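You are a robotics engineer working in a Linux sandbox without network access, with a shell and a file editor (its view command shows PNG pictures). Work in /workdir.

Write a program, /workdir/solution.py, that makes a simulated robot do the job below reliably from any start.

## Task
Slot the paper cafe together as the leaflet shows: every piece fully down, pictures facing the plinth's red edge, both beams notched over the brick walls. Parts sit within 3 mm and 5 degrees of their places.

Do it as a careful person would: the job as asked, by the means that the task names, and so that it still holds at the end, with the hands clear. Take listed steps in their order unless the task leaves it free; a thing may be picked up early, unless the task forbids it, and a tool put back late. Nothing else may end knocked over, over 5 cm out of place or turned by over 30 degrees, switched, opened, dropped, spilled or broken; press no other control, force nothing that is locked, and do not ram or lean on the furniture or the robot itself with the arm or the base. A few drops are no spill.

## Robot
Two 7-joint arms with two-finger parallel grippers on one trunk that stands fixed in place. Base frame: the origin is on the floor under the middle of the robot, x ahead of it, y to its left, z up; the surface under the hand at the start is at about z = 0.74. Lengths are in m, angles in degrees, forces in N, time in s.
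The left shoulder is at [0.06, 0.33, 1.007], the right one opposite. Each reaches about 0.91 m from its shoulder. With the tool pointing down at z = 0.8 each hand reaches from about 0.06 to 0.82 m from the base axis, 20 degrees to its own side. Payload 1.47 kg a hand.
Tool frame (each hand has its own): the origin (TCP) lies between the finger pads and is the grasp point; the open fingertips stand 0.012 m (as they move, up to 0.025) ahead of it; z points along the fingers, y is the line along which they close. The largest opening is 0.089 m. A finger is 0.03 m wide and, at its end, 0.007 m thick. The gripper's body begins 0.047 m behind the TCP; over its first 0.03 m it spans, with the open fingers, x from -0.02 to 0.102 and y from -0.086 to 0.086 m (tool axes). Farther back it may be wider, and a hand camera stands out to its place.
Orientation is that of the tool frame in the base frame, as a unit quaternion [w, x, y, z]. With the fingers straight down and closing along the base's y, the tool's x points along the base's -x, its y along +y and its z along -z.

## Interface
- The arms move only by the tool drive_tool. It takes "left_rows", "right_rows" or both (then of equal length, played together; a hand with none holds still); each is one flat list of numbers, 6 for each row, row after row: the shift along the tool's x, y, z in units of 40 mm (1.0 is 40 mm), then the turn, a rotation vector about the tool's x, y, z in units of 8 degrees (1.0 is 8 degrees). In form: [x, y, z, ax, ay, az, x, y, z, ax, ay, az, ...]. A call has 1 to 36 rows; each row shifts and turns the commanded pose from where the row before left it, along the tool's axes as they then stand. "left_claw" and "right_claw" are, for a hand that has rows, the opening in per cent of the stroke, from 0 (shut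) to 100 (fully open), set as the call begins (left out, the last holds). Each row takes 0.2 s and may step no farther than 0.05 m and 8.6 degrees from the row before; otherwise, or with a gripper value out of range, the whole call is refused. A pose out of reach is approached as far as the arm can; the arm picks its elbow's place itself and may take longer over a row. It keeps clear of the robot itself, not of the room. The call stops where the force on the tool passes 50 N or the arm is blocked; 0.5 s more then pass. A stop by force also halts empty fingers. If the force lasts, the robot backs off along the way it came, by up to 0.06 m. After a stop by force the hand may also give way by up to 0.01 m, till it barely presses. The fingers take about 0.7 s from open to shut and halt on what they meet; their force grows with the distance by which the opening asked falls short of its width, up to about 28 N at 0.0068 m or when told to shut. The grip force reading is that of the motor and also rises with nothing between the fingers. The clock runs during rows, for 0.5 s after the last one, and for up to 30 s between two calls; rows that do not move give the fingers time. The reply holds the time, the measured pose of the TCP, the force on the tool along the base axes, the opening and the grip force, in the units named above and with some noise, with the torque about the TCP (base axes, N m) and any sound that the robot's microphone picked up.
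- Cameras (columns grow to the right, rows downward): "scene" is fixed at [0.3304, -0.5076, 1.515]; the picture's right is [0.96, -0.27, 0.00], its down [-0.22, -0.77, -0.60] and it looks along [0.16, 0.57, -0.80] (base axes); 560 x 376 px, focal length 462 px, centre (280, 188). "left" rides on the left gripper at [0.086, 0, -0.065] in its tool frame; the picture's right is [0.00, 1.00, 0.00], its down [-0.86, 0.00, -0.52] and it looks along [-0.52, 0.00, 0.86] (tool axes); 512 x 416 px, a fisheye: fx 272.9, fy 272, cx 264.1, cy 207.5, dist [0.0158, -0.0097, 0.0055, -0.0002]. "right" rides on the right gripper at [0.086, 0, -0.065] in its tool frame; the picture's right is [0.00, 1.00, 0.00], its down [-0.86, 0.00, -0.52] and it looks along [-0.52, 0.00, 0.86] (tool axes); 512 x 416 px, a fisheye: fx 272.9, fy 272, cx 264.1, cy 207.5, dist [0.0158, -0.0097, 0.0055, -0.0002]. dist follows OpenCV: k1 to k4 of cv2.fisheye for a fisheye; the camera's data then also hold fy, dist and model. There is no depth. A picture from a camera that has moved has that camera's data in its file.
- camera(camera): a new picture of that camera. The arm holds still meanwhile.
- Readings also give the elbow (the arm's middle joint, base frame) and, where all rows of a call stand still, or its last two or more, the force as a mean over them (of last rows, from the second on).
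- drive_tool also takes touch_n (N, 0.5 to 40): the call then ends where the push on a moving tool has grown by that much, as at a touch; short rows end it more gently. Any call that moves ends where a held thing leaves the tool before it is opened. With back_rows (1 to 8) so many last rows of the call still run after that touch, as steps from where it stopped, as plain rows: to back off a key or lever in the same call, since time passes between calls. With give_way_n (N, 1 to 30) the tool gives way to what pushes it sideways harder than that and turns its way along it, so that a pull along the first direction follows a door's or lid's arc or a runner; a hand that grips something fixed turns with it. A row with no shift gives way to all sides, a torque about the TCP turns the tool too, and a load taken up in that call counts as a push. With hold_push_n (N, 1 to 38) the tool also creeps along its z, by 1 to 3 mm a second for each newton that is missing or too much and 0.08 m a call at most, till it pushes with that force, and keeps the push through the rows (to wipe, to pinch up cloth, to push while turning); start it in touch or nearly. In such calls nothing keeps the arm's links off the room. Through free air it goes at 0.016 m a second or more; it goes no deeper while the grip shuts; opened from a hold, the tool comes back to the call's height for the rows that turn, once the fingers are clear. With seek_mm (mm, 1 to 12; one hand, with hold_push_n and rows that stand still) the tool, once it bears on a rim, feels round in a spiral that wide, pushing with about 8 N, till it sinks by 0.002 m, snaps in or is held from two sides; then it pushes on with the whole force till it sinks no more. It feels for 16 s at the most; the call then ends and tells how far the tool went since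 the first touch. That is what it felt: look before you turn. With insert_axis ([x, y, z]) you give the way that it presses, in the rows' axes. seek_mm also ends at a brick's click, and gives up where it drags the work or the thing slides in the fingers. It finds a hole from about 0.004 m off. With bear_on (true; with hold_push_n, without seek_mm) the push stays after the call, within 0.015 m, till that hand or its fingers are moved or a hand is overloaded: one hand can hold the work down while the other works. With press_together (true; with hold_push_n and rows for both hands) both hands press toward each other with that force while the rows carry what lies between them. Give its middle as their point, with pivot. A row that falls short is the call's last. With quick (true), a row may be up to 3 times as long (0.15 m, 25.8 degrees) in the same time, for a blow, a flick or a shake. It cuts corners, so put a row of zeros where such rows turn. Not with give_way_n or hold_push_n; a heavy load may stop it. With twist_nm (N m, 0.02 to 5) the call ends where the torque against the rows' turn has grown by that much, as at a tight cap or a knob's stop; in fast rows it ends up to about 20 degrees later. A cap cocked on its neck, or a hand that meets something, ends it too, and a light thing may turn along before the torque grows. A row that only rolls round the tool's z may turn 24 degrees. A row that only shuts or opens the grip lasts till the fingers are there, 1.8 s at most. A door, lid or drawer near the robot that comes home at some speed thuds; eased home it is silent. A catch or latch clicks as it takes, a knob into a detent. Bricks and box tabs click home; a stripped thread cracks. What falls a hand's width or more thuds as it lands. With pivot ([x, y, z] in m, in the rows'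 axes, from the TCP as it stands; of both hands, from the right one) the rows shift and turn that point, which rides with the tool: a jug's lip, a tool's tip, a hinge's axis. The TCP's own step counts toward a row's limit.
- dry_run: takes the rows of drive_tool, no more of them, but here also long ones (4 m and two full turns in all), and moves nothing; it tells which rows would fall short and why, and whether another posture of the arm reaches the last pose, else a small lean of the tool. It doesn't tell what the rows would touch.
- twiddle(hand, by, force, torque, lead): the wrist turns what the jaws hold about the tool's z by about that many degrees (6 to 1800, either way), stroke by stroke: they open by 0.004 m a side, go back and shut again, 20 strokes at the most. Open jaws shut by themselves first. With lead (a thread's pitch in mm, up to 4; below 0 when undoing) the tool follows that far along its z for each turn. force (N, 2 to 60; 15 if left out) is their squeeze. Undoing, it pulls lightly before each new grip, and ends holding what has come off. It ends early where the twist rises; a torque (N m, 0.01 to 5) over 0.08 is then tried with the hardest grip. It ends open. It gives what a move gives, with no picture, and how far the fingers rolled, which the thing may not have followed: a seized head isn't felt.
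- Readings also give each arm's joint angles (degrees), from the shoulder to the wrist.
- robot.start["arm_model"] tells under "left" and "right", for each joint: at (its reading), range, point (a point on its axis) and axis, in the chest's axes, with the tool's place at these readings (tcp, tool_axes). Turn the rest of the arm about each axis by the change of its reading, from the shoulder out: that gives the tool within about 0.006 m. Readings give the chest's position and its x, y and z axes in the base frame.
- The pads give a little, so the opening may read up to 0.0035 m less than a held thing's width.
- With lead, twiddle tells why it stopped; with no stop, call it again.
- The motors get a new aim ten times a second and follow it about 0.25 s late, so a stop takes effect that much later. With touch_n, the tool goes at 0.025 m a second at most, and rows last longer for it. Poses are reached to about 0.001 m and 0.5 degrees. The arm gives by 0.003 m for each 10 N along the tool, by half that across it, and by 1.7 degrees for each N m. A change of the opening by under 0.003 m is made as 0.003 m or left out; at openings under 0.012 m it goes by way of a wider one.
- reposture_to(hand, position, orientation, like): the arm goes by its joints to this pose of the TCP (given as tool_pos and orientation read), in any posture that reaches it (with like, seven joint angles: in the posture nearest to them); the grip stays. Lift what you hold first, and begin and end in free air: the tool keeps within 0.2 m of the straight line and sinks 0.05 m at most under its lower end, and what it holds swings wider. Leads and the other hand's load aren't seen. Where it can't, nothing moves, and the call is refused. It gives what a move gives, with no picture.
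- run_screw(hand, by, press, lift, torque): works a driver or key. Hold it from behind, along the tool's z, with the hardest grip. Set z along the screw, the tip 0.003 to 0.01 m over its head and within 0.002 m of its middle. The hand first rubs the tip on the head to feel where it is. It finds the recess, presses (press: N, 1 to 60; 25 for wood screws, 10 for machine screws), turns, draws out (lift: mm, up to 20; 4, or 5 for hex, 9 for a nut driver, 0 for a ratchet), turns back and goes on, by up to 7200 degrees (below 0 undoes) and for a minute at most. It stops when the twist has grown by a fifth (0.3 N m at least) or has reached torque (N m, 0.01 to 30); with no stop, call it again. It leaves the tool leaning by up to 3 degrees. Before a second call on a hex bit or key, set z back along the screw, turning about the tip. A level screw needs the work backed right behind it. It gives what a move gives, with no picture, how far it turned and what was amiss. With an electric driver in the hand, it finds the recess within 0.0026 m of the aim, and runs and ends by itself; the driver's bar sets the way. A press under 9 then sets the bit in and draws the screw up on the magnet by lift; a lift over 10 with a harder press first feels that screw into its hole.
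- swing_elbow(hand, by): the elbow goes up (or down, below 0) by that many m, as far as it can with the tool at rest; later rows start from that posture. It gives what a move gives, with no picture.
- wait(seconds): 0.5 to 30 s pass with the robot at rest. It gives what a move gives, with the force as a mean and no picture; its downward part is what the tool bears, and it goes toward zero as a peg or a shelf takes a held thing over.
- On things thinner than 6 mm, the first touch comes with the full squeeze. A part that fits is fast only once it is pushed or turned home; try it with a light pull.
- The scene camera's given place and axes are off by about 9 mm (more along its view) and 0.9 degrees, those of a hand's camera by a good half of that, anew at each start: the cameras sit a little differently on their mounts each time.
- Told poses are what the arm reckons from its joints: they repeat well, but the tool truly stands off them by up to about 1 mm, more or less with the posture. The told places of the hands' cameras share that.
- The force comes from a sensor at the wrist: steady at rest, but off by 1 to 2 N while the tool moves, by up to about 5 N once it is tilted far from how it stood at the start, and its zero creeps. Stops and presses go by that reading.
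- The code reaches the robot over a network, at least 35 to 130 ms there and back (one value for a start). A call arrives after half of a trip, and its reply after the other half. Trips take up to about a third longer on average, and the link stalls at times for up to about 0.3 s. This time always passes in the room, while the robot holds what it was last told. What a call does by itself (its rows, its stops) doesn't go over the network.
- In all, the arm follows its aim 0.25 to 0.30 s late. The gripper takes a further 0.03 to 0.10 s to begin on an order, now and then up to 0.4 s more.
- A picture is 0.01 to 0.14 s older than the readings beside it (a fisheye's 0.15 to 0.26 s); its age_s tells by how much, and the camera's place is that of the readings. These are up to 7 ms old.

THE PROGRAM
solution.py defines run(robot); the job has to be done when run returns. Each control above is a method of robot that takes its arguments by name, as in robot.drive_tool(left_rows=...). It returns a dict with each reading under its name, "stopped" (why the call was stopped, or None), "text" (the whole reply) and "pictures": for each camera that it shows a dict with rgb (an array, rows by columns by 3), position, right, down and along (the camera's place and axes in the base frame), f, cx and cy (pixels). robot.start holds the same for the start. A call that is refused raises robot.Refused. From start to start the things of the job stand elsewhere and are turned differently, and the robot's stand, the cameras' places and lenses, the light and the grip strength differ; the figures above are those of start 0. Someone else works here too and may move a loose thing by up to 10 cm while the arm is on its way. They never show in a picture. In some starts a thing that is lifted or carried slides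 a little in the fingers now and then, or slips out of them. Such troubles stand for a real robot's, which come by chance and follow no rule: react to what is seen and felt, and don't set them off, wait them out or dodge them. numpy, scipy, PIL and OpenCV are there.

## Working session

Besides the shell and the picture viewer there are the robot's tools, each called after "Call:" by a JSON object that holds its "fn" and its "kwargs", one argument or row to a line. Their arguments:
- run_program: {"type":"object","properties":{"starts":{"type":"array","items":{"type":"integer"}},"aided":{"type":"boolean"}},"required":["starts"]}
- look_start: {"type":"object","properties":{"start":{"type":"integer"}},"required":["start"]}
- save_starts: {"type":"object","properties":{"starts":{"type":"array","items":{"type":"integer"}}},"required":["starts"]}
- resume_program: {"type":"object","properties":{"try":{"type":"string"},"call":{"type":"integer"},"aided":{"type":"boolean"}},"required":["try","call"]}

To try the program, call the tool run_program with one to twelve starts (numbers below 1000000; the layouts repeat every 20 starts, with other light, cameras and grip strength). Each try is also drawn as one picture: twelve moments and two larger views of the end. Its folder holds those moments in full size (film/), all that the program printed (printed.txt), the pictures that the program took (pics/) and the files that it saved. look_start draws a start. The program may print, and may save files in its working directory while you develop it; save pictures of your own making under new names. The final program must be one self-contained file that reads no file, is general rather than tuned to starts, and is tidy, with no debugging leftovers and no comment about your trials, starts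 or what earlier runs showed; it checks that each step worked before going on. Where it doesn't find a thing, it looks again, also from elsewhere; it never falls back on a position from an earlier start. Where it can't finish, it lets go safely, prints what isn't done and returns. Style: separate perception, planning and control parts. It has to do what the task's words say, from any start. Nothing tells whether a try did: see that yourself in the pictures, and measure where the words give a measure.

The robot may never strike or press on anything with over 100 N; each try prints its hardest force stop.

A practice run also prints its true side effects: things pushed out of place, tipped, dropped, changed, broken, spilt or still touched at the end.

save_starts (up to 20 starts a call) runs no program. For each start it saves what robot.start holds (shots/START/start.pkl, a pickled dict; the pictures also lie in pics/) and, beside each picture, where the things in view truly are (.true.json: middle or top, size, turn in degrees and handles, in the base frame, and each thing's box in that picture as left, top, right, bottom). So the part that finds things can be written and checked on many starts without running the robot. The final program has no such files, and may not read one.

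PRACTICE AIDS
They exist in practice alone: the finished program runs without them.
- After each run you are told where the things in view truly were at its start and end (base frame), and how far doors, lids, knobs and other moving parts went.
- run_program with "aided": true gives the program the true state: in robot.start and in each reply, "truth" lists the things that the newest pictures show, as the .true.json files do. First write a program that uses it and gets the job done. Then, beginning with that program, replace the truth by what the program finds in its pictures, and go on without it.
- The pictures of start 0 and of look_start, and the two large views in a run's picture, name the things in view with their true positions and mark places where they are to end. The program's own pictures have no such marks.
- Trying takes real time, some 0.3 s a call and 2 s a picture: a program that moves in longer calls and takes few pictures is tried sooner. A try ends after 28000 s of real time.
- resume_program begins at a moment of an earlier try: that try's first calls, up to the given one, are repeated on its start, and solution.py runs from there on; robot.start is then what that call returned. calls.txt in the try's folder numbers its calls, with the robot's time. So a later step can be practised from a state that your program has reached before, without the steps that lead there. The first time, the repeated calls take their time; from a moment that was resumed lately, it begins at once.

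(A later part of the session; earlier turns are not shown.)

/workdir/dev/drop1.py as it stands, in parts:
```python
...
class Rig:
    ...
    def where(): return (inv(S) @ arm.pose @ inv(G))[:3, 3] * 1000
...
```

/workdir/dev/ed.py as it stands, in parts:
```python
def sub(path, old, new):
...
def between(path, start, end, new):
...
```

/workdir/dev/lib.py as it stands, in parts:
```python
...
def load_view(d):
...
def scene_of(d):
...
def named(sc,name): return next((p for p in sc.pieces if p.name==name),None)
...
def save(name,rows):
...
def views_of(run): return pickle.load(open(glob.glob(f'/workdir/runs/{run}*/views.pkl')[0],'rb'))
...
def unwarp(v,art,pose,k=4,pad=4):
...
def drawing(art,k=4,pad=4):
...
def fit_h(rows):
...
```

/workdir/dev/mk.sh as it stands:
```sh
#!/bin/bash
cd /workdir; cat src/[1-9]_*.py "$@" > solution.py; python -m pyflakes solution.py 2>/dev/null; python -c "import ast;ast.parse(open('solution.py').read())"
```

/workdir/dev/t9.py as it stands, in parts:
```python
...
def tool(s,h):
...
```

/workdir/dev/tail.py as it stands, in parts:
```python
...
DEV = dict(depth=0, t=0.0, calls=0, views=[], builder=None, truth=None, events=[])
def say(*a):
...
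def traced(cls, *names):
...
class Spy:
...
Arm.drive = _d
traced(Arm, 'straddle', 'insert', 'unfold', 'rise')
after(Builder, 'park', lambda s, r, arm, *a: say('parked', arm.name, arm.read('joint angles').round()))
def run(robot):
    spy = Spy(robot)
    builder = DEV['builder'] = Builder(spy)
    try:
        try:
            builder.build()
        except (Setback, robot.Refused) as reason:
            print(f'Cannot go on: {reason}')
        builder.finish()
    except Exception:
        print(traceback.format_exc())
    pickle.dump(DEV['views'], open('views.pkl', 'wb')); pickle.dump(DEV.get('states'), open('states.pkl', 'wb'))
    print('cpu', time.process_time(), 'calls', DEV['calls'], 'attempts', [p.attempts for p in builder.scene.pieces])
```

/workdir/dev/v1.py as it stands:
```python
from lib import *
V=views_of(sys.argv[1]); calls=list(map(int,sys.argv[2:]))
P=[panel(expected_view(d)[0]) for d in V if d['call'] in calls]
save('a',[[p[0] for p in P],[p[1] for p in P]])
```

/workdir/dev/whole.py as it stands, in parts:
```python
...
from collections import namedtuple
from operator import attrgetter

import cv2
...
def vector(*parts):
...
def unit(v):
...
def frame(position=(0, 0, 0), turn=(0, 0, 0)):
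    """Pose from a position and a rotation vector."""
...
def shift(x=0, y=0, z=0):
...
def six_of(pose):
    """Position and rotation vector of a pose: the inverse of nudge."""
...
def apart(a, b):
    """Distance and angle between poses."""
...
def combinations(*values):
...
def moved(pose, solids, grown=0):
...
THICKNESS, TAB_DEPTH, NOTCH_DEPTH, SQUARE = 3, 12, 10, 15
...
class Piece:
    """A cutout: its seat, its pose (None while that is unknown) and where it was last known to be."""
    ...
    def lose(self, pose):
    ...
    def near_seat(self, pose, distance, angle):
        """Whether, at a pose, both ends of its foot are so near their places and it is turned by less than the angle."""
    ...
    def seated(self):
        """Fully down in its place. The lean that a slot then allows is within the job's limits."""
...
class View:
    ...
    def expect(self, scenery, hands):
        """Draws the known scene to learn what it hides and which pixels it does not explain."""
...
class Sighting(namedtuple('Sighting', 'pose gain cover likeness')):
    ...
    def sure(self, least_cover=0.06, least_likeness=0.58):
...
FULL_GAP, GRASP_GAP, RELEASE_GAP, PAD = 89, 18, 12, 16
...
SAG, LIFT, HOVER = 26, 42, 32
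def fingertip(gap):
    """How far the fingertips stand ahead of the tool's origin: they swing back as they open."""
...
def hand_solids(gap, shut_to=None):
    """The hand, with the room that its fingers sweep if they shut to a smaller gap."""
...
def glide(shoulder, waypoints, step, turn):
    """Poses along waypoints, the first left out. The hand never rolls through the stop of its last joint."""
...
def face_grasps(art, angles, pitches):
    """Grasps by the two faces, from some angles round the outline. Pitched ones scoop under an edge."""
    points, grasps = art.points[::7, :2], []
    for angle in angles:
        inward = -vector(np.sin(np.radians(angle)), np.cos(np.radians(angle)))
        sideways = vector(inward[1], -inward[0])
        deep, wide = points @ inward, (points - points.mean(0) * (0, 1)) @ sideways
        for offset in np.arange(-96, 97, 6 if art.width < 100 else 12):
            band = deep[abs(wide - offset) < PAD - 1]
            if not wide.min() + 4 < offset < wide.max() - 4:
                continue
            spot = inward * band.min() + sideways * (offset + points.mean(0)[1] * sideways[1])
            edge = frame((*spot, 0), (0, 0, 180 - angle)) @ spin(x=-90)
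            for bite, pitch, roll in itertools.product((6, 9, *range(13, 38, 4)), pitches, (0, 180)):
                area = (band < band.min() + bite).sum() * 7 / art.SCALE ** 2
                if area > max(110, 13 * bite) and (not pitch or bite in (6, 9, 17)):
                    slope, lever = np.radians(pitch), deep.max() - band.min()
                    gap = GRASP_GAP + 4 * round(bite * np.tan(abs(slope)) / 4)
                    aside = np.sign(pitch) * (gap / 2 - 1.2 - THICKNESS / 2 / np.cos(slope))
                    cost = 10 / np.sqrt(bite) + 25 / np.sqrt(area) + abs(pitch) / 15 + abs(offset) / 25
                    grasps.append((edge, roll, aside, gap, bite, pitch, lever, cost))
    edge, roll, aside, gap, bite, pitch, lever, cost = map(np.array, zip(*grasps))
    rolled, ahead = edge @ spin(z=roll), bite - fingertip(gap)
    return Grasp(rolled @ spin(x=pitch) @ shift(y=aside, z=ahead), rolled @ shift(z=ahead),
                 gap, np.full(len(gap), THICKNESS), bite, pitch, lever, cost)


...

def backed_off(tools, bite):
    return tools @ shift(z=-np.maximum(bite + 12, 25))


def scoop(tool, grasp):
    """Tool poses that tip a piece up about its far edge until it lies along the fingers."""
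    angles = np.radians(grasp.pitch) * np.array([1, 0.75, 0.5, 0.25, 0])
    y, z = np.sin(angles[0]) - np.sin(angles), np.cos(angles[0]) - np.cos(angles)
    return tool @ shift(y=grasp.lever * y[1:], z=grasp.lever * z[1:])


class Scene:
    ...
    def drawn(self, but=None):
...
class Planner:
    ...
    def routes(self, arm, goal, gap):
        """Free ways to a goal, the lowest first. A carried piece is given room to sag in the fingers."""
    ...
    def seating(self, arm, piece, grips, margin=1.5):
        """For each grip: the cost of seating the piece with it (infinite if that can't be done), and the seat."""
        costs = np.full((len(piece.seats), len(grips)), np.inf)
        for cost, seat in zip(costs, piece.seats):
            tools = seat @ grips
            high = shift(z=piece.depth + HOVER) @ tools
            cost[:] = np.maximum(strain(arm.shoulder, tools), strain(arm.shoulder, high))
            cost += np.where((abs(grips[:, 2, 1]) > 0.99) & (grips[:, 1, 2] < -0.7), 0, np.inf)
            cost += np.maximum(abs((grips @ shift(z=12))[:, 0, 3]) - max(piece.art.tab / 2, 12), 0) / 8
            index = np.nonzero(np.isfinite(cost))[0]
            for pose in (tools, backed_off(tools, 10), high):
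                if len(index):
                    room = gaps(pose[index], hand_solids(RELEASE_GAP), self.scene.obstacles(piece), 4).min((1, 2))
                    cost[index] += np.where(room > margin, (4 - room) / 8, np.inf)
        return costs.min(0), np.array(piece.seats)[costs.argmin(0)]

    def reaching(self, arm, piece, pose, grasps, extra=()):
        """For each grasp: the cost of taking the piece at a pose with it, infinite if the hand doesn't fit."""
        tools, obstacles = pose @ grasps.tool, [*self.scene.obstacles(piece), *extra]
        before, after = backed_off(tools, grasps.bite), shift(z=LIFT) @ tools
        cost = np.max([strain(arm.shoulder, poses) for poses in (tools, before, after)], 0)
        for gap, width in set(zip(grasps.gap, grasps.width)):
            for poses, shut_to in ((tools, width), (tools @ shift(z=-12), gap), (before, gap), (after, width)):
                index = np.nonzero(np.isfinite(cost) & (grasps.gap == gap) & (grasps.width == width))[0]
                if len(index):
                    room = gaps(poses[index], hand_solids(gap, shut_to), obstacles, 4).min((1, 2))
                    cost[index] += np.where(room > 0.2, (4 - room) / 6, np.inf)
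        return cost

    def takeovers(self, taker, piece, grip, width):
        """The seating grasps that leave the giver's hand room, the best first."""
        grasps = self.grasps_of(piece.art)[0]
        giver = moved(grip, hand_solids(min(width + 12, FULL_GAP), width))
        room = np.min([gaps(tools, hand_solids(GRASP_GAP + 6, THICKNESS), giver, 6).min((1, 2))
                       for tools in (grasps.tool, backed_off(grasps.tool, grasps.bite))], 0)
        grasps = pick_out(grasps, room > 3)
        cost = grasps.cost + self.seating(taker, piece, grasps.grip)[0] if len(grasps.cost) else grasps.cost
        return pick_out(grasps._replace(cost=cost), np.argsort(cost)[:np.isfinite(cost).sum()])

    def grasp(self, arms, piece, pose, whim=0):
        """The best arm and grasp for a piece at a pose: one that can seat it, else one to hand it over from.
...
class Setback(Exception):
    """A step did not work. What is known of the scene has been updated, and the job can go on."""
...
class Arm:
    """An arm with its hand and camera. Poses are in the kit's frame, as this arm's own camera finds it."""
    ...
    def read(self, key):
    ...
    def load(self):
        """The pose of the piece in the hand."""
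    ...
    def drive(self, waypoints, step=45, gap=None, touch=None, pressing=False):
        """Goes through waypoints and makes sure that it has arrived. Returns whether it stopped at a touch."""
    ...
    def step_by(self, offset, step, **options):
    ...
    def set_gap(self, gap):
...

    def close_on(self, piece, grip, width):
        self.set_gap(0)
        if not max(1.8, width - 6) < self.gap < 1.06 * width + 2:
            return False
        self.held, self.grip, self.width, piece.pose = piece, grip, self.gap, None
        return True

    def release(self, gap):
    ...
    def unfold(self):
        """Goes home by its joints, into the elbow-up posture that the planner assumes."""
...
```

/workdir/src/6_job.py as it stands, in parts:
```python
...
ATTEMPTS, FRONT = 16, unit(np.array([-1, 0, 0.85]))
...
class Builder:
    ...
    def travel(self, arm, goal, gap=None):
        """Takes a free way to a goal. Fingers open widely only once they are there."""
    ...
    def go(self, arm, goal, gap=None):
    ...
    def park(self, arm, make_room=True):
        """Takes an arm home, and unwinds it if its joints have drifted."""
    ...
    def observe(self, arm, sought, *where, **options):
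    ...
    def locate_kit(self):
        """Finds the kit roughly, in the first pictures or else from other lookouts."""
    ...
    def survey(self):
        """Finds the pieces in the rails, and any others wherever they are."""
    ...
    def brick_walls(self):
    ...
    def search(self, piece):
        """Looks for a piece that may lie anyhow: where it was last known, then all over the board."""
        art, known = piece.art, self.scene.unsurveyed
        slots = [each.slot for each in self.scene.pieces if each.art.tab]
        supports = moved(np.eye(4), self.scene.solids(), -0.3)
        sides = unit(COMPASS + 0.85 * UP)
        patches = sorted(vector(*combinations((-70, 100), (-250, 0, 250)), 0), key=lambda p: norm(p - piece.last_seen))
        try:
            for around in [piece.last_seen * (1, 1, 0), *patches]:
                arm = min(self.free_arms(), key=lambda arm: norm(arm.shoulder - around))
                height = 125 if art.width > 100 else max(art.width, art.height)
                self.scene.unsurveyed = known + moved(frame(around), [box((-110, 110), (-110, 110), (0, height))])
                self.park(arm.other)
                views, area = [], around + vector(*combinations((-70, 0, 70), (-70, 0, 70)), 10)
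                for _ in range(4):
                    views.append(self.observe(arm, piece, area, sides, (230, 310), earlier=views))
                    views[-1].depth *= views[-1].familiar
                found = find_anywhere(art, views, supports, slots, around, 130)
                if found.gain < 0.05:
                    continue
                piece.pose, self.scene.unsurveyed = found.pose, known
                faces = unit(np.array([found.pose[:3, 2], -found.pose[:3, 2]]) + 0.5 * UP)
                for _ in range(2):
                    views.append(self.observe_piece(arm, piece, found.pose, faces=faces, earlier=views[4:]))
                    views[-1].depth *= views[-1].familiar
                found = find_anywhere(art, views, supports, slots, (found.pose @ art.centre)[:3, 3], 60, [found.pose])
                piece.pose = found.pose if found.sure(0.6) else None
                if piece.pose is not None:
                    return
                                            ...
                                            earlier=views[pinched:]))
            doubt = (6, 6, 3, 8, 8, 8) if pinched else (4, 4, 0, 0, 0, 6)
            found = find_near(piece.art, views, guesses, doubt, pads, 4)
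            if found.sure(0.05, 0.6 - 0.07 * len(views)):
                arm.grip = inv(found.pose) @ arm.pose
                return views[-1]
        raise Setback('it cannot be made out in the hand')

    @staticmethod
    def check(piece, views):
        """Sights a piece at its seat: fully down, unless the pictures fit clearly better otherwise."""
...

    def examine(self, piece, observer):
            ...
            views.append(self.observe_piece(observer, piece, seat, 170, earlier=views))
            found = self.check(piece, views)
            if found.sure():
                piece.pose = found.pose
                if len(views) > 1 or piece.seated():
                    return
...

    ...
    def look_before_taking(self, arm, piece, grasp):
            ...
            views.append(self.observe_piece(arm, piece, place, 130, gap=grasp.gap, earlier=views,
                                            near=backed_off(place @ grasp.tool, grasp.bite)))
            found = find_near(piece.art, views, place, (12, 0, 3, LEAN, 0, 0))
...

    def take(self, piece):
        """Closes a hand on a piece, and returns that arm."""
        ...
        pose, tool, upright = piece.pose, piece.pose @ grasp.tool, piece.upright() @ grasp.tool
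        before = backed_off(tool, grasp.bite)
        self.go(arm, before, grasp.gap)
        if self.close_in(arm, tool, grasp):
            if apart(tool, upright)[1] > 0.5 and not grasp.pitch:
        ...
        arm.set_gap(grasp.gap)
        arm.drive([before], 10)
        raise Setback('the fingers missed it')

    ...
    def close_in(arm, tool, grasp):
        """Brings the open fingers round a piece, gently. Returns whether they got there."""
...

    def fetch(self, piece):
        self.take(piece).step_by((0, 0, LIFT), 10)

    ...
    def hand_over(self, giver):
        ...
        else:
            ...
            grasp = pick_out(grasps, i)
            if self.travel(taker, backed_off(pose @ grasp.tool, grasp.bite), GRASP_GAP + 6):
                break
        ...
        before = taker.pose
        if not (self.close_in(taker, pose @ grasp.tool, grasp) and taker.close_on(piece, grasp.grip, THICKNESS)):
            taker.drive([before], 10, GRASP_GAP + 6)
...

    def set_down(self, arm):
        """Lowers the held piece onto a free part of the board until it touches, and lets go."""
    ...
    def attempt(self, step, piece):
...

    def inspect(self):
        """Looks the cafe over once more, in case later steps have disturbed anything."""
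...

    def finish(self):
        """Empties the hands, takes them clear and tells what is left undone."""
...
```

```bash
cd /workdir; sed -n '48,75p' runs/019*/printed.txt | sed 's/  */ /g' | cut -c1-190; grep "check S" runs/019*/printed.txt | sed 's/  */ /g; s/S(\[[^]]*\]//' | awk '{printf "%s g%s l%s c%s | ", $2,$5,$7,$9} END {print ""}'; sed -n '400,413p' runs/019*/printed.txt | sed 's/  */ /g' | cut -c1-190;  cd dev; python v1.py 019 485 488 497 500
```

```text
 87.2 #70 parked left [ 48. -60. -34. 140. -29. 94. -124.]
 90.7 #73 view right plinth [0.1, -0.2, 0.3, -0.0, 0.1, 0.1] misfit 0.04
 90.7 #73 near S([ 30.9 -174.8 -16. 70.1 -70.1 -68.7] gain 0.56 like 0.89 cover 1.10)
 90.7 #73 = espresso machine centre [ 30.2 -174.8 19.9] yaw -90.0 tilt 1.2 TRUE [ 30. -175. 20.] yaw -90.0 tilt 0
 90.7 #73 > choose_grasp espresso machine
 90.7 #73 < choose_grasp (right, G([-0. 58.6 0. 90. 0. -0. ] gap 18 w 3 bite 37 pitch 0)) cpu 0.1
 104.0 #77 . right stop: - F [ 0.6 0.1 -0.2] gap 18.3 
 107.0 #79 . right stop: - F [-2.2 0.1 0.5] gap 3.1 
 109.1 #80 . right stop: stopped in row 6 (right hand): the held thing left the tool; the comma F [0.5 0.1 0.1] gap 0.0 [210.3 37.4 5. 0.1 -0.1 -0.2] 
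espresso machine: it slipped out of the fingers
 109.1 #80 > search espresso machine
 109.1 #80 parked left [ 48. -60. -34. 140. -29. 94. -124.]
 113.2 #84 view right plinth [0.5, -0.0, -0.8, -0.1, 0.0, 0.1] misfit 0.04
 118.0 #87 view right plinth [-0.2, 0.2, -0.2, 0.0, 0.1, -0.0] misfit 0.01
 123.9 #90 view right plinth [0.2, 0.1, 0.3, -0.0, 0.0, -0.0] misfit 0.02
 132.0 #93 view right plinth [0.1, -0.0, 0.2, 0.1, 0.1, 0.1] misfit 0.02
 132.0 #93 anywhere S([ 29.8 -174.9 -15. 69.7 -69.7 -69.5] gain 0.38 like 0.77 cover 1.10)
 144.5 #96 view right plinth [-0.4, -0.1, 0.1, -0.0, 0.1, 0.0] misfit 0.03
 151.5 #99 view right plinth [-0.3, 0.3, -0.3, 0.0, 0.1, 0.0] misfit 0.02
 151.5 #99 anywhere S([ 30.2 -174.6 -15.7 70.7 -69.4 -68.8] gain 1.05 like 0.87 cover 3.12)
 151.5 #99 = espresso machine centre [ 29.6 -175. 20.3] yaw -89.4 tilt 1.2 TRUE [ 31. -175. 20.] yaw -90.0 tilt 0
 151.5 #99 > fetch espresso machine
 151.5 #99 > choose_grasp espresso machine
 151.5 #99 < choose_grasp (right, G([ -0. 58.6 0. -0. -127.3 127.3] gap 18 w 3 bite 37 pitch 0)) cpu 0.3
 151.5 #99 parked left [ 48. -60. -34. 140. -29. 94. -124.]
 170.3 #102 view right plinth [0.8, -0.2, 0.7, 0.1, 0.1, -0.1] misfit 0.03
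 170.3 #102 near S([ 30.8 -174.6 -15.7 71.2 -69.8 -68.5] gain 0.53 like 0.88 cover 1.15)
 170.3 #102 = espresso machine centre [ 29.7 -175. 20.3] yaw -89.4 tilt 1.8 TRUE [ 31. -175. 20.] yaw -90.0 tilt 0
#121 g0.22 l0.92 c0.56) | #144 g0.18 l0.88 c0.42) | #170 g0.21 l0.92 c0.51) | #196 g0.27 l0.93 c0.56) | #219 g0.17 l0.85 c0.44) | #241 g0.20 l0.93 c0.45) | #264 g0.16 l0.91 c0.39) | #285 g0.10 l0.89 c0.30) | #309 g0.10 l0.82 c0.36) | #334 g0.20 l0.73 c0.45) | #355 g0.11 l0.73 c0.35) | #401 g0.05 l0.49 c0.33) | #405 g0.16 l0.62 c0.66) | #421 g0.30 l0.86 c0.82) | #425 g0.20 l0.64 c0.64) | #439 g0.21 l0.90 c0.50) | #455 g0.13 l0.63 c0.43) | #458 g0.21 l0.63 c0.75) | #471 g0.13 l0.89 c0.38) | #482 g0.00 l0.52 c0.18) | #485 g0.09 l0.56 c0.55) | #488 g0.08 l0.53 c0.75) | #491 g0.13 l0.53 c1.09) | #491 g0.02 l0.50 c0.21) | #494 g0.14 l0.62 c0.66) | #494 g0.01 l0.70 c0.22) | #494 g0.02 l0.75 c0.28) | #494 g0.05 l0.61 c0.31) | #494 g0.08 l0.81 c0.35) | #494 g0.07 l0.67 c0.35) | #494 g0.08 l0.83 c0.29) | #494 g0.06 l0.80 c0.24) | #494 g0.02 l0.40 c0.21) | #497 g0.08 l0.24 c0.23) | #500 g0.15 l0.33 c0.38) | #503 g0.18 l0.30 c0.49) | #503 g0.09 l0.61 c0.31) | #503 g0.03 l0.51 c0.18) | #515 g0.33 l0.85 c0.83) | #515 g0.28 l0.88 c0.66) | #515 g0.29 l0.91 c0.67) | 
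 689.0 #376 grip [ -0.6 98.7 0. -0.2 -127.2 127.2]
 689.0 #376 > insert right
 692.3 #377 . right stop: stopped in row 9 (right hand): the force on the tool changed by as muc F [-0.1 0.2 0.3] gap 2.8 [-0. 14.9 0.1 -0.3 -0.2 0.1] 
 696.3 #379 . right stop: stopped in row 11 (right hand): the force on the tool changed by as mu F [0. 0. 0.4] gap 2.8 [ 0.1 6.6 -0.3 0.2 -0.2 0.2] 
 697.9 #380 . right stop: stopped in row 5 (right hand): the force on the tool changed by as muc F [-0.4 0.1 0.9] gap 2.8 [ 0.2 6.6 -0.2 0.2 -0.2 0.2] 
 701.9 #382 . right stop: stopped in row 11 (right hand): the force on the tool changed by as mu F [ 0. -0.2 0.7] gap 2.8 [ 0.1 6.5 0.5 -0.2 0.2 0.1] 
 703.4 #383 . right stop: stopped in row 4 (right hand): the force on the tool changed by as muc F [-0.3 -0.1 0.1] gap 2.8 [-0. 6.6 0.5 0.1 0.1 0.1] 
 707.4 #385 . right stop: stopped in row 12 (right hand): the force on the tool changed by as mu F [0.3 0.4 0.8] gap 2.8 [-0. 6.6 -0.3 -0.1 0.1 -0. ] 
 708.9 #386 . right stop: stopped in row 4 (right hand): the force on the tool changed by as muc F [0.2 0.5 1.3] gap 2.8 [-0.1 6.5 -0.1 -0.1 0.1 -0. ] 
 713.7 #388 . right stop: stopped in row 11 (right hand): the force on the tool changed by as mu F [-0.1 1.5 0.7] gap 3.1 [-0.2 6.6 -1.3 0.1 -0.2 0.1] 
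 715.1 #389 . right stop: stopped in row 4 (right hand): the force on the tool changed by as muc F [-0.1 1.2 0.8] gap 2.8 [-0.3 6.6 -1.1 0.1 -0.2 0.1] 
 715.1 #389 < insert False cpu 0.1
right brick wall: it does not go in
 716.8 #390 > place right
```

View /workdir/view/a.png

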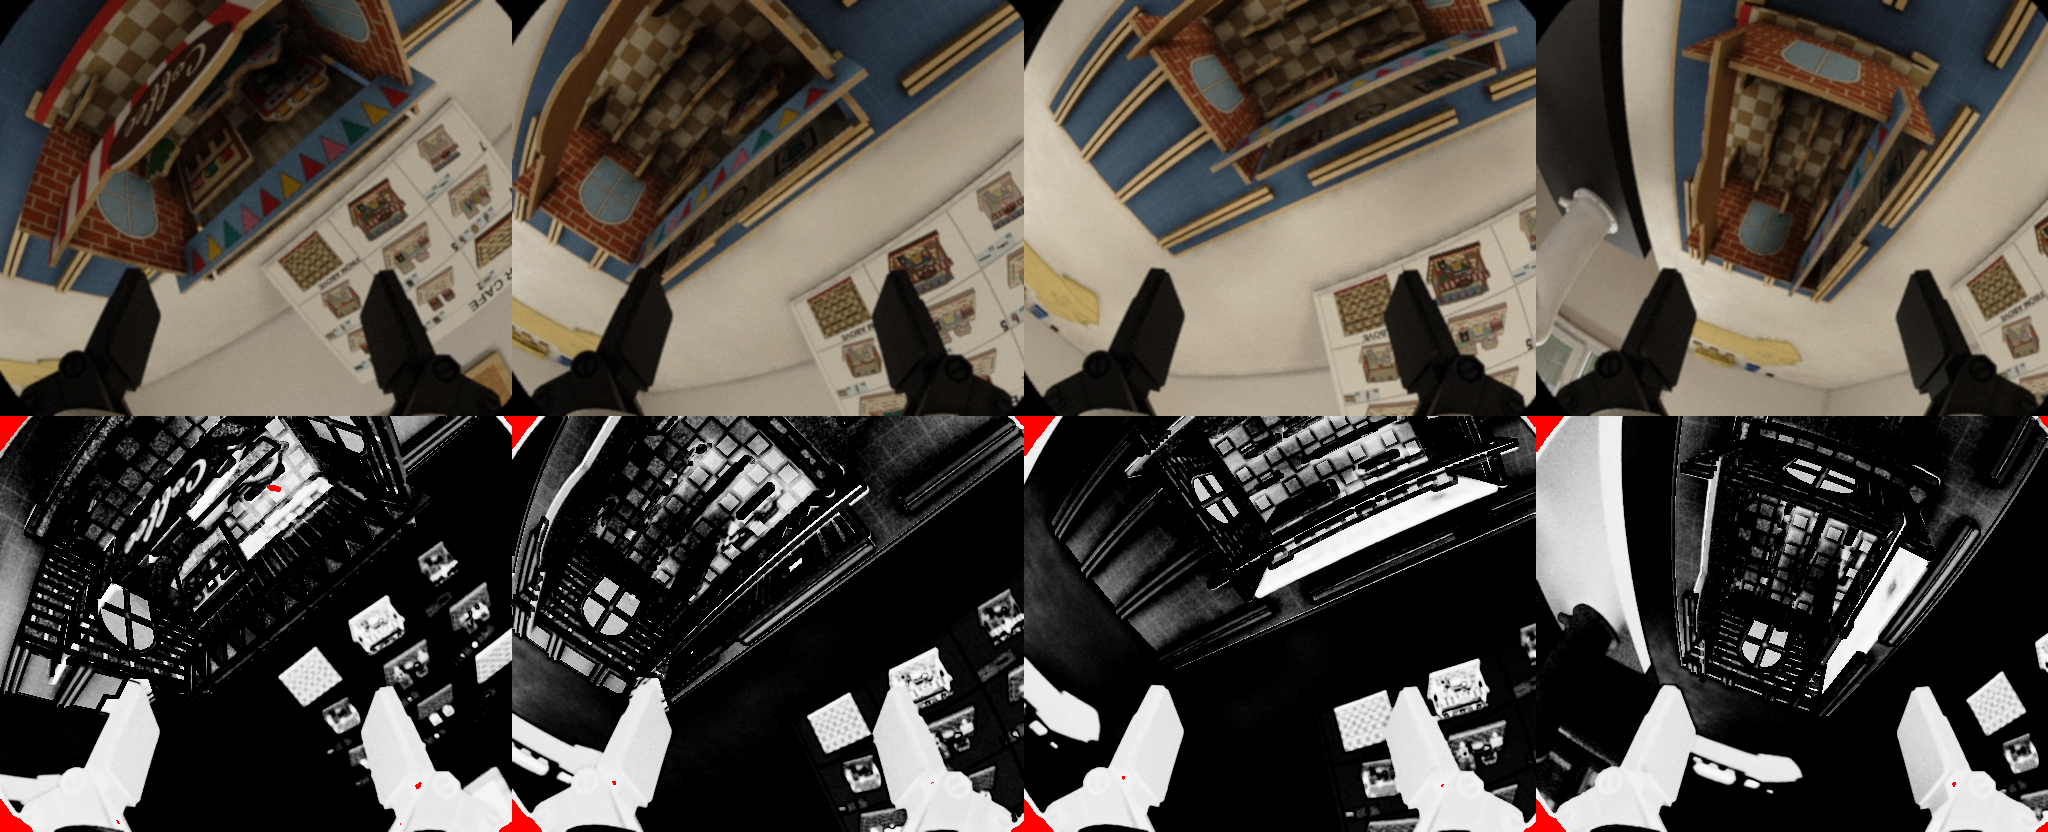

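```bash
cd /workdir/dev; cat > u1.py <<'E'
from lib import *
V={d['call']:d for d in views_of('019')}
ims=[]
for c in (497,500,503,334):
    d=V[c]; v=load_view(d); sc=scene_of(d); p=named(sc,'striped wall'); pose=p.pose if p.pose is not None else p.seat
    print(c,(inv(pose)@v.pose)[:3,3])
    im=unwarp(v,p.art,pose,3).astype(float); ims.append(np.uint8(np.clip(im*150/np.percentile(im,70),0,255)))
ims.append(drawing(p.art,3))
save('a',fit_h([ims[:3],ims[3:]]))
E
python u1.py
```

```text
497 [  5.54 248.84  44.11]
500 [-123.67  223.51   47.26]
503 [141.27 211.4   29.49]
334 [ 53.84 218.64 101.99]
```

View /workdir/view/a.png

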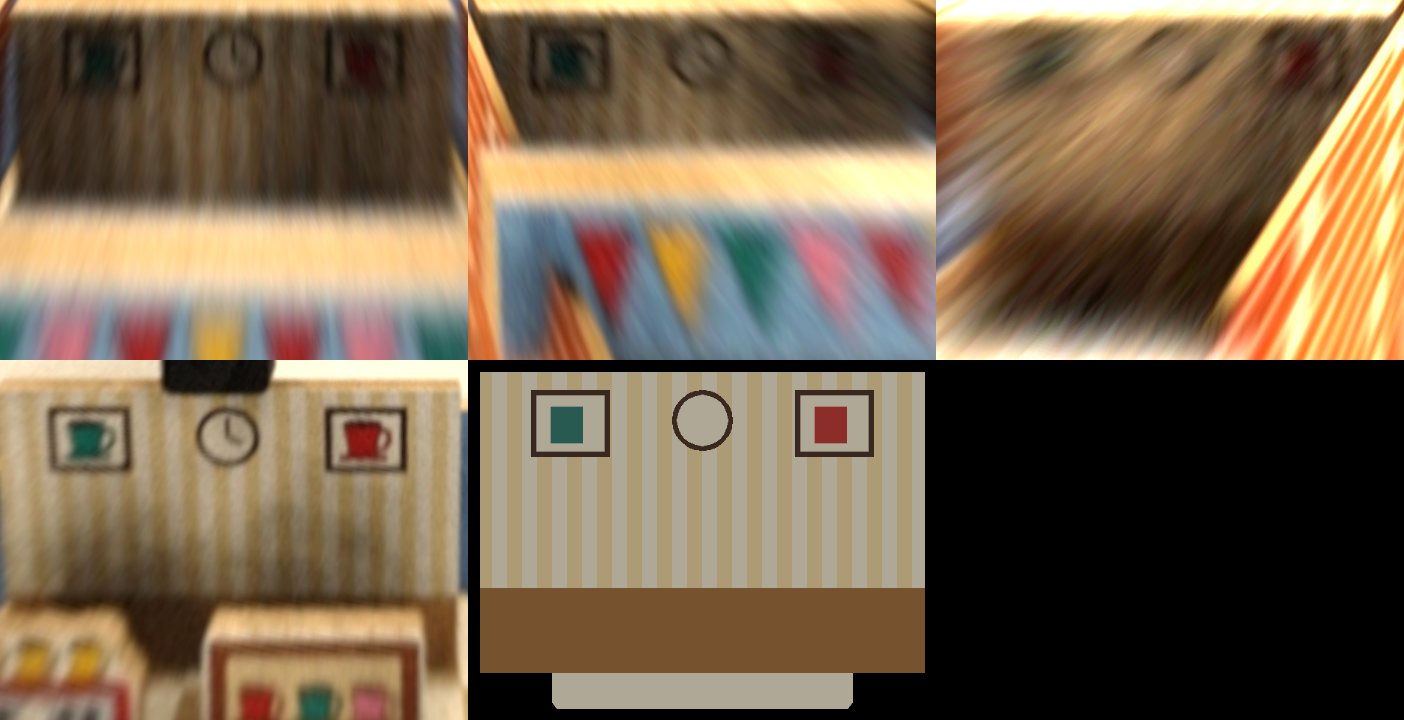

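```bash
cd /workdir/dev; cat > p_.py <<'E'
from ed import *
# inspection in stages
between(6,"    def inspect(self):","    def finish(self):",'''    def inspect(self, pieces):
        """Looks pieces over once more, in case later steps have disturbed them."""
        views, points = [], vector(*combinations((-50, 10, 60), (-70, 0, 70), (20, 90)))
        for arm in self.arms:
            self.park(arm.other)
            views.append(self.observe(arm, None, points, [unit(np.array([-1, 0.35 * arm.side, 0.6]))], (230, 300)))
        for piece in list(filter(Piece.seated, pieces)):
            for view in views:
                view.expect(self.scene.drawn(piece), moved(view.pose @ inv(arm.mount), hand_solids(FULL_GAP), 6))
            found = self.check(piece, views)
            if found.cover > 0.15 and (found.likeness < 0.35 or not piece.near_seat(found.pose, 2.2, 4.5)):
                self.attempt(partial(self.examine, observer=arm), piece)

    def assemble(self, pieces):
        while piece := next(filter(self.needs_work, pieces), None):
            self.attempt(self.advance, piece)
            for arm in self.arms:
                if arm.held and arm.held.attempts >= ATTEMPTS:
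                    self.set_down(arm)

    def prepare(self):
        for arm in sorted(self.arms, key=lambda arm: arm.read('joint angles')[6]):
            arm.unfold()
        self.locate_kit()
        self.survey()

    def build(self):
        """The inside is finished and checked first, as the brick walls and the beams shut it in."""
        self.prepare()
        first_wall = self.scene.pieces.index(self.brick_walls()[0])
        for pieces in (self.scene.pieces[:first_wall], self.scene.pieces[first_wall:]):
            self.assemble(pieces)
            self.inspect(pieces)
            self.assemble(pieces)

''')
sub(1,"from operator import attrgetter\n","from functools import partial\nfrom operator import attrgetter\n")
sub(6,"""            found = self.check(piece, views)
            if found.sure():
                piece.pose = found.pose
                if len""","""            found = self.check(piece, views)
            if found.sure(0.06, 0.66 - 0.08 * len(views)):
                piece.pose = found.pose
                if len""")
# scoop: slide in under the edge, clamp, then tip up
sub(4,"""                    gap = GRASP_GAP + 4 * round(bite * np.tan(abs(slope)) / 4)
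                    aside = np.sign(pitch) * (gap / 2 - 1.2 - THICKNESS / 2 / np.cos(slope))
""","""                    gap = GRASP_GAP + 4 * round(bite * np.tan(abs(slope)) / 4)
                    aside = np.sign(pitch) * (gap - THICKNESS * np.cos(slope)) / 2
""")
sub(4,"(not pitch or bite in (6, 9, 17))","(not pitch or bite in (6, 9, 13))")
between(4,"def backed_off(tools, bite):","def scoop(",'''def approach(tools, grasps):
    """The poses from which a hand closes in on grasps: one well back, one just outside the piece's edge."""
    entry = tools @ along_piece(grasps, -grasps.bite - 5)
    return entry @ shift(z=-np.maximum(20 - grasps.bite, 7)), entry


def along_piece(grasps, distance):
    """A tool's shift towards the middle of the piece that it is to take."""
    slope = np.radians(grasps.pitch)
    return shift(y=distance * np.sin(slope), z=distance * np.cos(slope))


''')
sub(4,"for pose in (tools, backed_off(tools, 10), high):","for pose in (tools, tools @ shift(z=-25), high):")
sub(4,"before, after = backed_off(tools, grasps.bite), shift(z=LIFT) @ tools","(before, entry), after = approach(tools, grasps), shift(z=LIFT) @ tools")
sub(4,"(tools @ shift(z=-12), gap)","(entry, gap)")
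sub(4,"for tools in (grasps.tool, backed_off(grasps.tool, grasps.bite))], 0)","for tools in (grasps.tool, approach(grasps.tool, grasps)[0])], 0)")
sub(4,"            cost += np.where((abs(grips[:, 2, 1])","            cost += 1.5 * (seat is not piece.seat and not piece.art.tab)\n            cost += np.where((abs(grips[:, 2, 1])")
sub(6,"near=backed_off(place @ grasp.tool, grasp.bite)))","near=approach(place @ grasp.tool, grasp)[0]))")
sub(6,"self.travel(taker, backed_off(pose @ grasp.tool, grasp.bite), GRASP_GAP + 6)","self.travel(taker, approach(pose @ grasp.tool, grasp)[0], GRASP_GAP + 6)")
sub(6,"        before = backed_off(tool, grasp.bite)\n","        before, entry = approach(tool, grasp)\n")
sub(6,"        arm.drive([before], 10)\n        raise Setback('the fingers missed it')","        arm.drive([entry, before], 10)\n        raise Setback('the fingers missed it')")
between(6,"    @staticmethod\n    def close_in(","    def fetch(","")
sub(6,"if self.close_in(arm, tool, grasp):","if arm.close_in(tool, grasp):")
sub(6,"self.close_in(taker, pose @ grasp.tool, grasp)","taker.close_in(pose @ grasp.tool, grasp)")
sub(5,"    def close_on(self, piece, grip, width):",'''    def close_in(self, tool, grasp):
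        """Brings the open fingers round a piece, gently. Returns whether they got there."""
        if grasp.width > THICKNESS:
            return self.feel_down(tool, grasp)
        if grasp.pitch:
            return self.scoop_up(tool, grasp)
        return not self.drive([tool], 5, touch=6) or apart(tool, self.pose)[0] < max(2, grasp.bite / 3)

    def feel_down(self, tool, grasp):
        """Sets the fingertips beside a flat piece, so that they just skim what it lies on as they shut."""
        advance = fingertip(grasp.width) - fingertip(grasp.gap)
        touched = self.drive([tool @ shift(z=-7), tool @ shift(z=advance + 2)], (4, 1.3), touch=4, pressing=True)
        depth = (inv(tool) @ self.pose)[2, 3] + grasp.bite - advance
        if touched and advance > 1.2:
            self.step_by((0.7 - advance) * tool[:3, 2], 2, pressing=True)
        return depth > 0.5

    def scoop_up(self, tool, grasp):
        """Slides one finger under an edge, clamps the edge, and tips the piece up until it lies along the fingers."""
        entry = approach(tool, grasp)[1]
        if self.drive([entry], 2, touch=4, pressing=True):
            if apart(entry, self.pose)[0] > 4:
                return False
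            self.step_by(-tool[:3, 2], 2, pressing=True)
        self.drive([self.pose @ along_piece(grasp, grasp.bite + 8)], 2, touch=4, pressing=True)
        self.set_gap(0)
        if self.gap < 1.8:
            return False
        self.drive(list(scoop(self.pose, grasp)), 6)
        return True

    def close_on(self, piece, grip, width):''')
T='/workdir/dev/tail.py'
sub(T,"traced(Arm, 'straddle',","traced(Arm, 'feel_down', 'scoop_up', 'straddle',")
sub(T,"def run(robot):\n    spy = Spy(robot)\n","def run(robot):\n    spy = Spy(robot)\n    if 'start' in DEV: spy.start = DEV['start']\n")
E
python p_.py
cat > resume.py <<'E'
"""usage: resume.py RUN call  -> dev/x_resume.py restoring the state of the last attempt that began at or before that call"""
import sys, glob, pickle, base64
run, call = sys.argv[1], int(sys.argv[2])
S = pickle.load(open(glob.glob(f'/workdir/runs/{run}*/states.pkl')[0], 'rb'))
s = [s for s in S if s['call'] <= call][-1]
open('/workdir/dev/x_resume.py', 'w').write(f'''
import base64
STATE = pickle.loads(base64.b64decode({base64.b64encode(pickle.dumps(s))!r}))
DEV['start'], DEV['calls'] = STATE['readings'], STATE['call']
DEV['limit'] = STATE['call'] + {int(sys.argv[3]) if len(sys.argv) > 3 else 1100}
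def _init(self, robot, name, readings):
    self.robot, self.name, self.readings, self.side = robot, name, readings, 1 if name == 'left' else -1
    self.chest = frame(np.multiply(readings['chest position'], 1000))
    self.__dict__.update(STATE['arms'][name == 'right'])
Arm.__init__ = _init
def _prepare(self):
    self.scene.unsurveyed = []
    for p, (pose, seen, attempts, *rest) in zip(self.scene.pieces, STATE['pieces']):
        p.pose, p.last_seen, p.attempts = pose, seen, min(attempts, 2)
        if rest: p.hint = rest[0]
    for a in self.arms:
        a.held = next((p for p in self.scene.pieces if p.name == a.held), None)
    if self.scene.pieces[9].seated() and not all(p.seated() for p in self.scene.pieces[10:]): Builder.inspect = lambda *a: None
Builder.prepare = _prepare
''')
print('resume at call', s['call'])
E
cat > x_drop.py <<'E'

DROPS, DROP_RANDOM = set(), np.random.default_rng(DROP_SEED)
_place = Builder.place
def _dropping(self, arm, seat):
    piece = arm.held
    if piece.name in DROPS or not any(k in piece.name for k in DROP_THESE):
        return _place(self, arm, seat)
    DROPS.add(piece.name)
    self.park(arm.other)
    goal = shift(z=piece.depth + HOVER) @ seat @ arm.grip
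    way = next(self.planner.routes(arm, goal, arm.gap))
    tools = np.concatenate(glide(arm.shoulder, [arm.pose, *way], 25, 8))
    n = int(np.clip(DROP_RANDOM.uniform(-0.1, 1.1), 0, 0.999) * len(tools))
    arm.drive(list(tools[:n + 1]), 45) if n < 6 else arm.drive(list(tools[n % 3:n + 1:3]), 30)
    say('DROP', piece.name, six_of(arm.load))
    piece.lose(arm.load); arm.release(9); arm.set_gap(0)
    raise Setback('dropped on purpose')
Builder.place = _dropping
E
python resume.py 019 72 700; echo "DROP_SEED, DROP_THESE = 1, ['espresso', 'dresser', 'plant', 'counter']" > x_cfg.py; cd ..; dev/mk.sh dev/tail.py dev/x_resume.py dev/x_cfg.py dev/x_drop.py; grep -n "backed_off" src/*
```

```text
resume at call 68
```

```bash
cd /workdir/dev; cat > p_.py <<'E'
from ed import *
sub(6,"        before, entry = approach(tool, grasp)\n        self.go(arm, before, grasp.gap)\n","        self.go(arm, approach(tool, grasp)[0], grasp.gap)\n")
sub(6,"        arm.drive([entry, before], 10)\n","        arm.step_by(-(grasp.bite + 15) * tool[:3, 2], 10)\n")
sub(6,"""                if found.gain < 0.05:
                    continue
""","""                if found.gain < (0.05 if number else -0.05):
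                    continue
""")
sub(6,"for around in [piece.last_seen * (1, 1, 0), *patches]:","for number, around in enumerate([piece.last_seen * (1, 1, 0), *patches]):")
E
python p_.py; cd ..; dev/mk.sh dev/tail.py dev/x_resume.py dev/x_cfg.py dev/x_drop.py
```

```text
(no output)
```

Call:
{"fn": "resume_program", "kwargs": {
  "try": "019_start2",
  "call": 68,
  "aided": true
}}

```text
start 2: the program ran to its end; ended at 1555 s after 700 calls; force stops 0; side effects: cs flowers is still touched; picture: runs/020_start2/film.png
truly, at the start (base frame, m): espresso machine cutout middle [0.45, -0.165, 0.787], turned -90.0 degrees; dresser cutout middle [0.45, -0.255, 0.79], turned -90.0 degrees; counter cutout middle [0.45, 0.265, 0.781], turned -90.0 degrees; pot plant cutout middle [0.45, 0.17, 0.783], turned -90.0 degrees; red chair cutout middle [0.375, -0.155, 0.778], turned -90.0 degrees; round table cutout middle [0.375, 0.3, 0.776], turned -90.0 degrees; blue chair cutout middle [0.375, 0.17, 0.778], turned -90.0 degrees; flower box cutout middle [0.375, -0.26, 0.771], turned -90.0 degrees; chalkboard cutout middle [0.375, 0.232, 0.775], turned -90.0 degrees; striped wall cutout middle [0.547, 0.01, 0.807], turned -90.0 degrees; brick wall cutout middle [0.54, 0.232, 0.807], turned -90.0 degrees; brick wall cutout middle [0.54, -0.212, 0.807], turned -90.0 degrees; bunting beam cutout middle [0.31, 0.232, 0.764], turned -90.0 degrees; awning beam cutout middle [0.31, -0.212, 0.77], turned -90.0 degrees; chequered plinth middle [0.42, 0.01, 0.759], turned -90.0 degrees; blue project board middle [0.425, 0.01, 0.751], turned -90.0 degrees
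truly, at the end (base frame, m): espresso machine cutout middle [0.456, 0.044, 0.792], turned -90.0 degrees; dresser cutout middle [0.455, -0.026, 0.795], turned -90.0 degrees; counter cutout middle [0.429, 0.028, 0.785], turned -90.0 degrees; pot plant cutout middle [0.41, 0.264, 0.752], turned 175.0 degrees; red chair cutout middle [0.375, -0.127, 0.764], turned -90.0 degrees; round table cutout middle [0.401, 0.006, 0.78], turned -90.0 degrees; blue chair cutout middle [0.401, -0.029, 0.783], turned -90.0 degrees; flower box cutout middle [0.353, 0.071, 0.877], turned 89.0 degrees; chalkboard cutout middle [0.374, 0.23, 0.775], turned -90.0 degrees; striped wall cutout middle [0.546, 0.011, 0.807], turned -90.0 degrees; brick wall cutout middle [0.539, 0.23, 0.807], turned -90.0 degrees; brick wall cutout middle [0.54, -0.209, 0.807], turned -90.0 degrees; bunting beam cutout middle [0.309, 0.23, 0.764], turned -90.0 degrees; awning beam cutout middle [0.31, -0.213, 0.77], turned -90.0 degrees; chequered plinth middle [0.42, 0.008, 0.759], turned -90.0 degrees; blue project board middle [0.424, 0.008, 0.751], turned -90.0 degrees
 line 1776, in attempt
    step(piece)
    ~~~~^^^^^^^
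  File "solution.py", line 1765, in advance
    self.hand_over(holder)
    ~~~~~~~~~~~~~~^^^^^^^^
  File "solution.py", line 1863, in g
    r = f(self, *a, **k)
  File "solution.py", line 1726, in hand_over
    self.measure_grip(giver, near=takes @ shift(z=-50))
    ~~~~~~~~~~~~~~~~~^^^^^^^^^^^^^^^^^^^^^^^^^^^^^^^^^^
  File "solution.py", line 1863, in g
    r = f(self, *a, **k)
  File "solution.py", line 1908, in g
    r = f(self, *a, **k); hook(self, r, *a, **k); return r
  File "solution.py", line 1603, in measure_grip
    views.append(self.observe_piece(arm.other, piece, guesses[len(guesses) // 4], 170, faces=faces, near=near,
                 ~~~~~~~~~~~~~~~~~~^^^^^^^^^^^^^^^^^^^^^^^^^^^^^^^^^^^^^^^^^^^^^^^^^^^^^^^^^^^^^^^^^^^^^^^^^^^
                                    earlier=views[pinched:]))
                                    ^^^^^^^^^^^^^^^^^^^^^^^^
  File "solution.py", line 1483, in observe_piece
    return self.observe(arm, piece, points, faces, (nearest, nearest + 100), **options)
           ~~~~~~~~~~~~^^^^^^^^^^^^^^^^^^^^^^^^^^^^^^^^^^^^^^^^^^^^^^^^^^^^^^^^^^^^^^^^
  File "solution.py", line 1457, in observe
    self.aim_camera(arm, sought, *where, **options)
    ~~~~~~~~~~~~~~~^^^^^^^^^^^^^^^^^^^^^^^^^^^^^^^^
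  File "solution.py", line 1451, in aim_camera
    if sum(apart(goal, arm.pose)) < 0.1 and arm.gap > (gap or 0) - 3 or self.travel(arm, goal, gap):
                                                                        ~~~~~~~~~~~^^^^^^^^^^^^^^^^
  File "solution.py", line 1409, in travel
    arm.drive(way, 30 if arm.held else 45, gap if on_the_way == gap else None)
    ~~~~~~~~~^^^^^^^^^^^^^^^^^^^^^^^^^^^^^^^^^^^^^^^^^^^^^^^^^^^^^^^^^^^^^^^^^
  File "solution.py", line 1943, in _d
    try: return _drive(self, waypoints, *a, **k)
                ~~~~~~^^^^^^^^^^^^^^^^^^^^^^^^^^
  File "solution.py", line 1257, in drive
    if self.play(self.rows(waypoints, step, pause=0 if touch else 1), gap, touch):
       ~~~~~~~~~^^^^^^^^^^^^^^^^^^^^^^^^^^^^^^^^^^^^^^^^^^^^^^^^^^^^^^^^^^^^^^^^^
  File "solution.py", line 1239, in play
    reply = self.robot.drive_tool(**options)
  File "solution.py", line 1876, in call
    if DEV['calls'] > DEV.get('limit', 1100): raise RuntimeError('too many calls')
                                              ^^^^^^^^^^^^^^^^^^^^^^^^^^^^^^^^^^^^
RuntimeError: too many calls

cpu 343.690117718 calls 769 attempts [7, 7, 16, 3, 2, 2, 16, 0, 0, 0, 0, 0, 0, 0]
```

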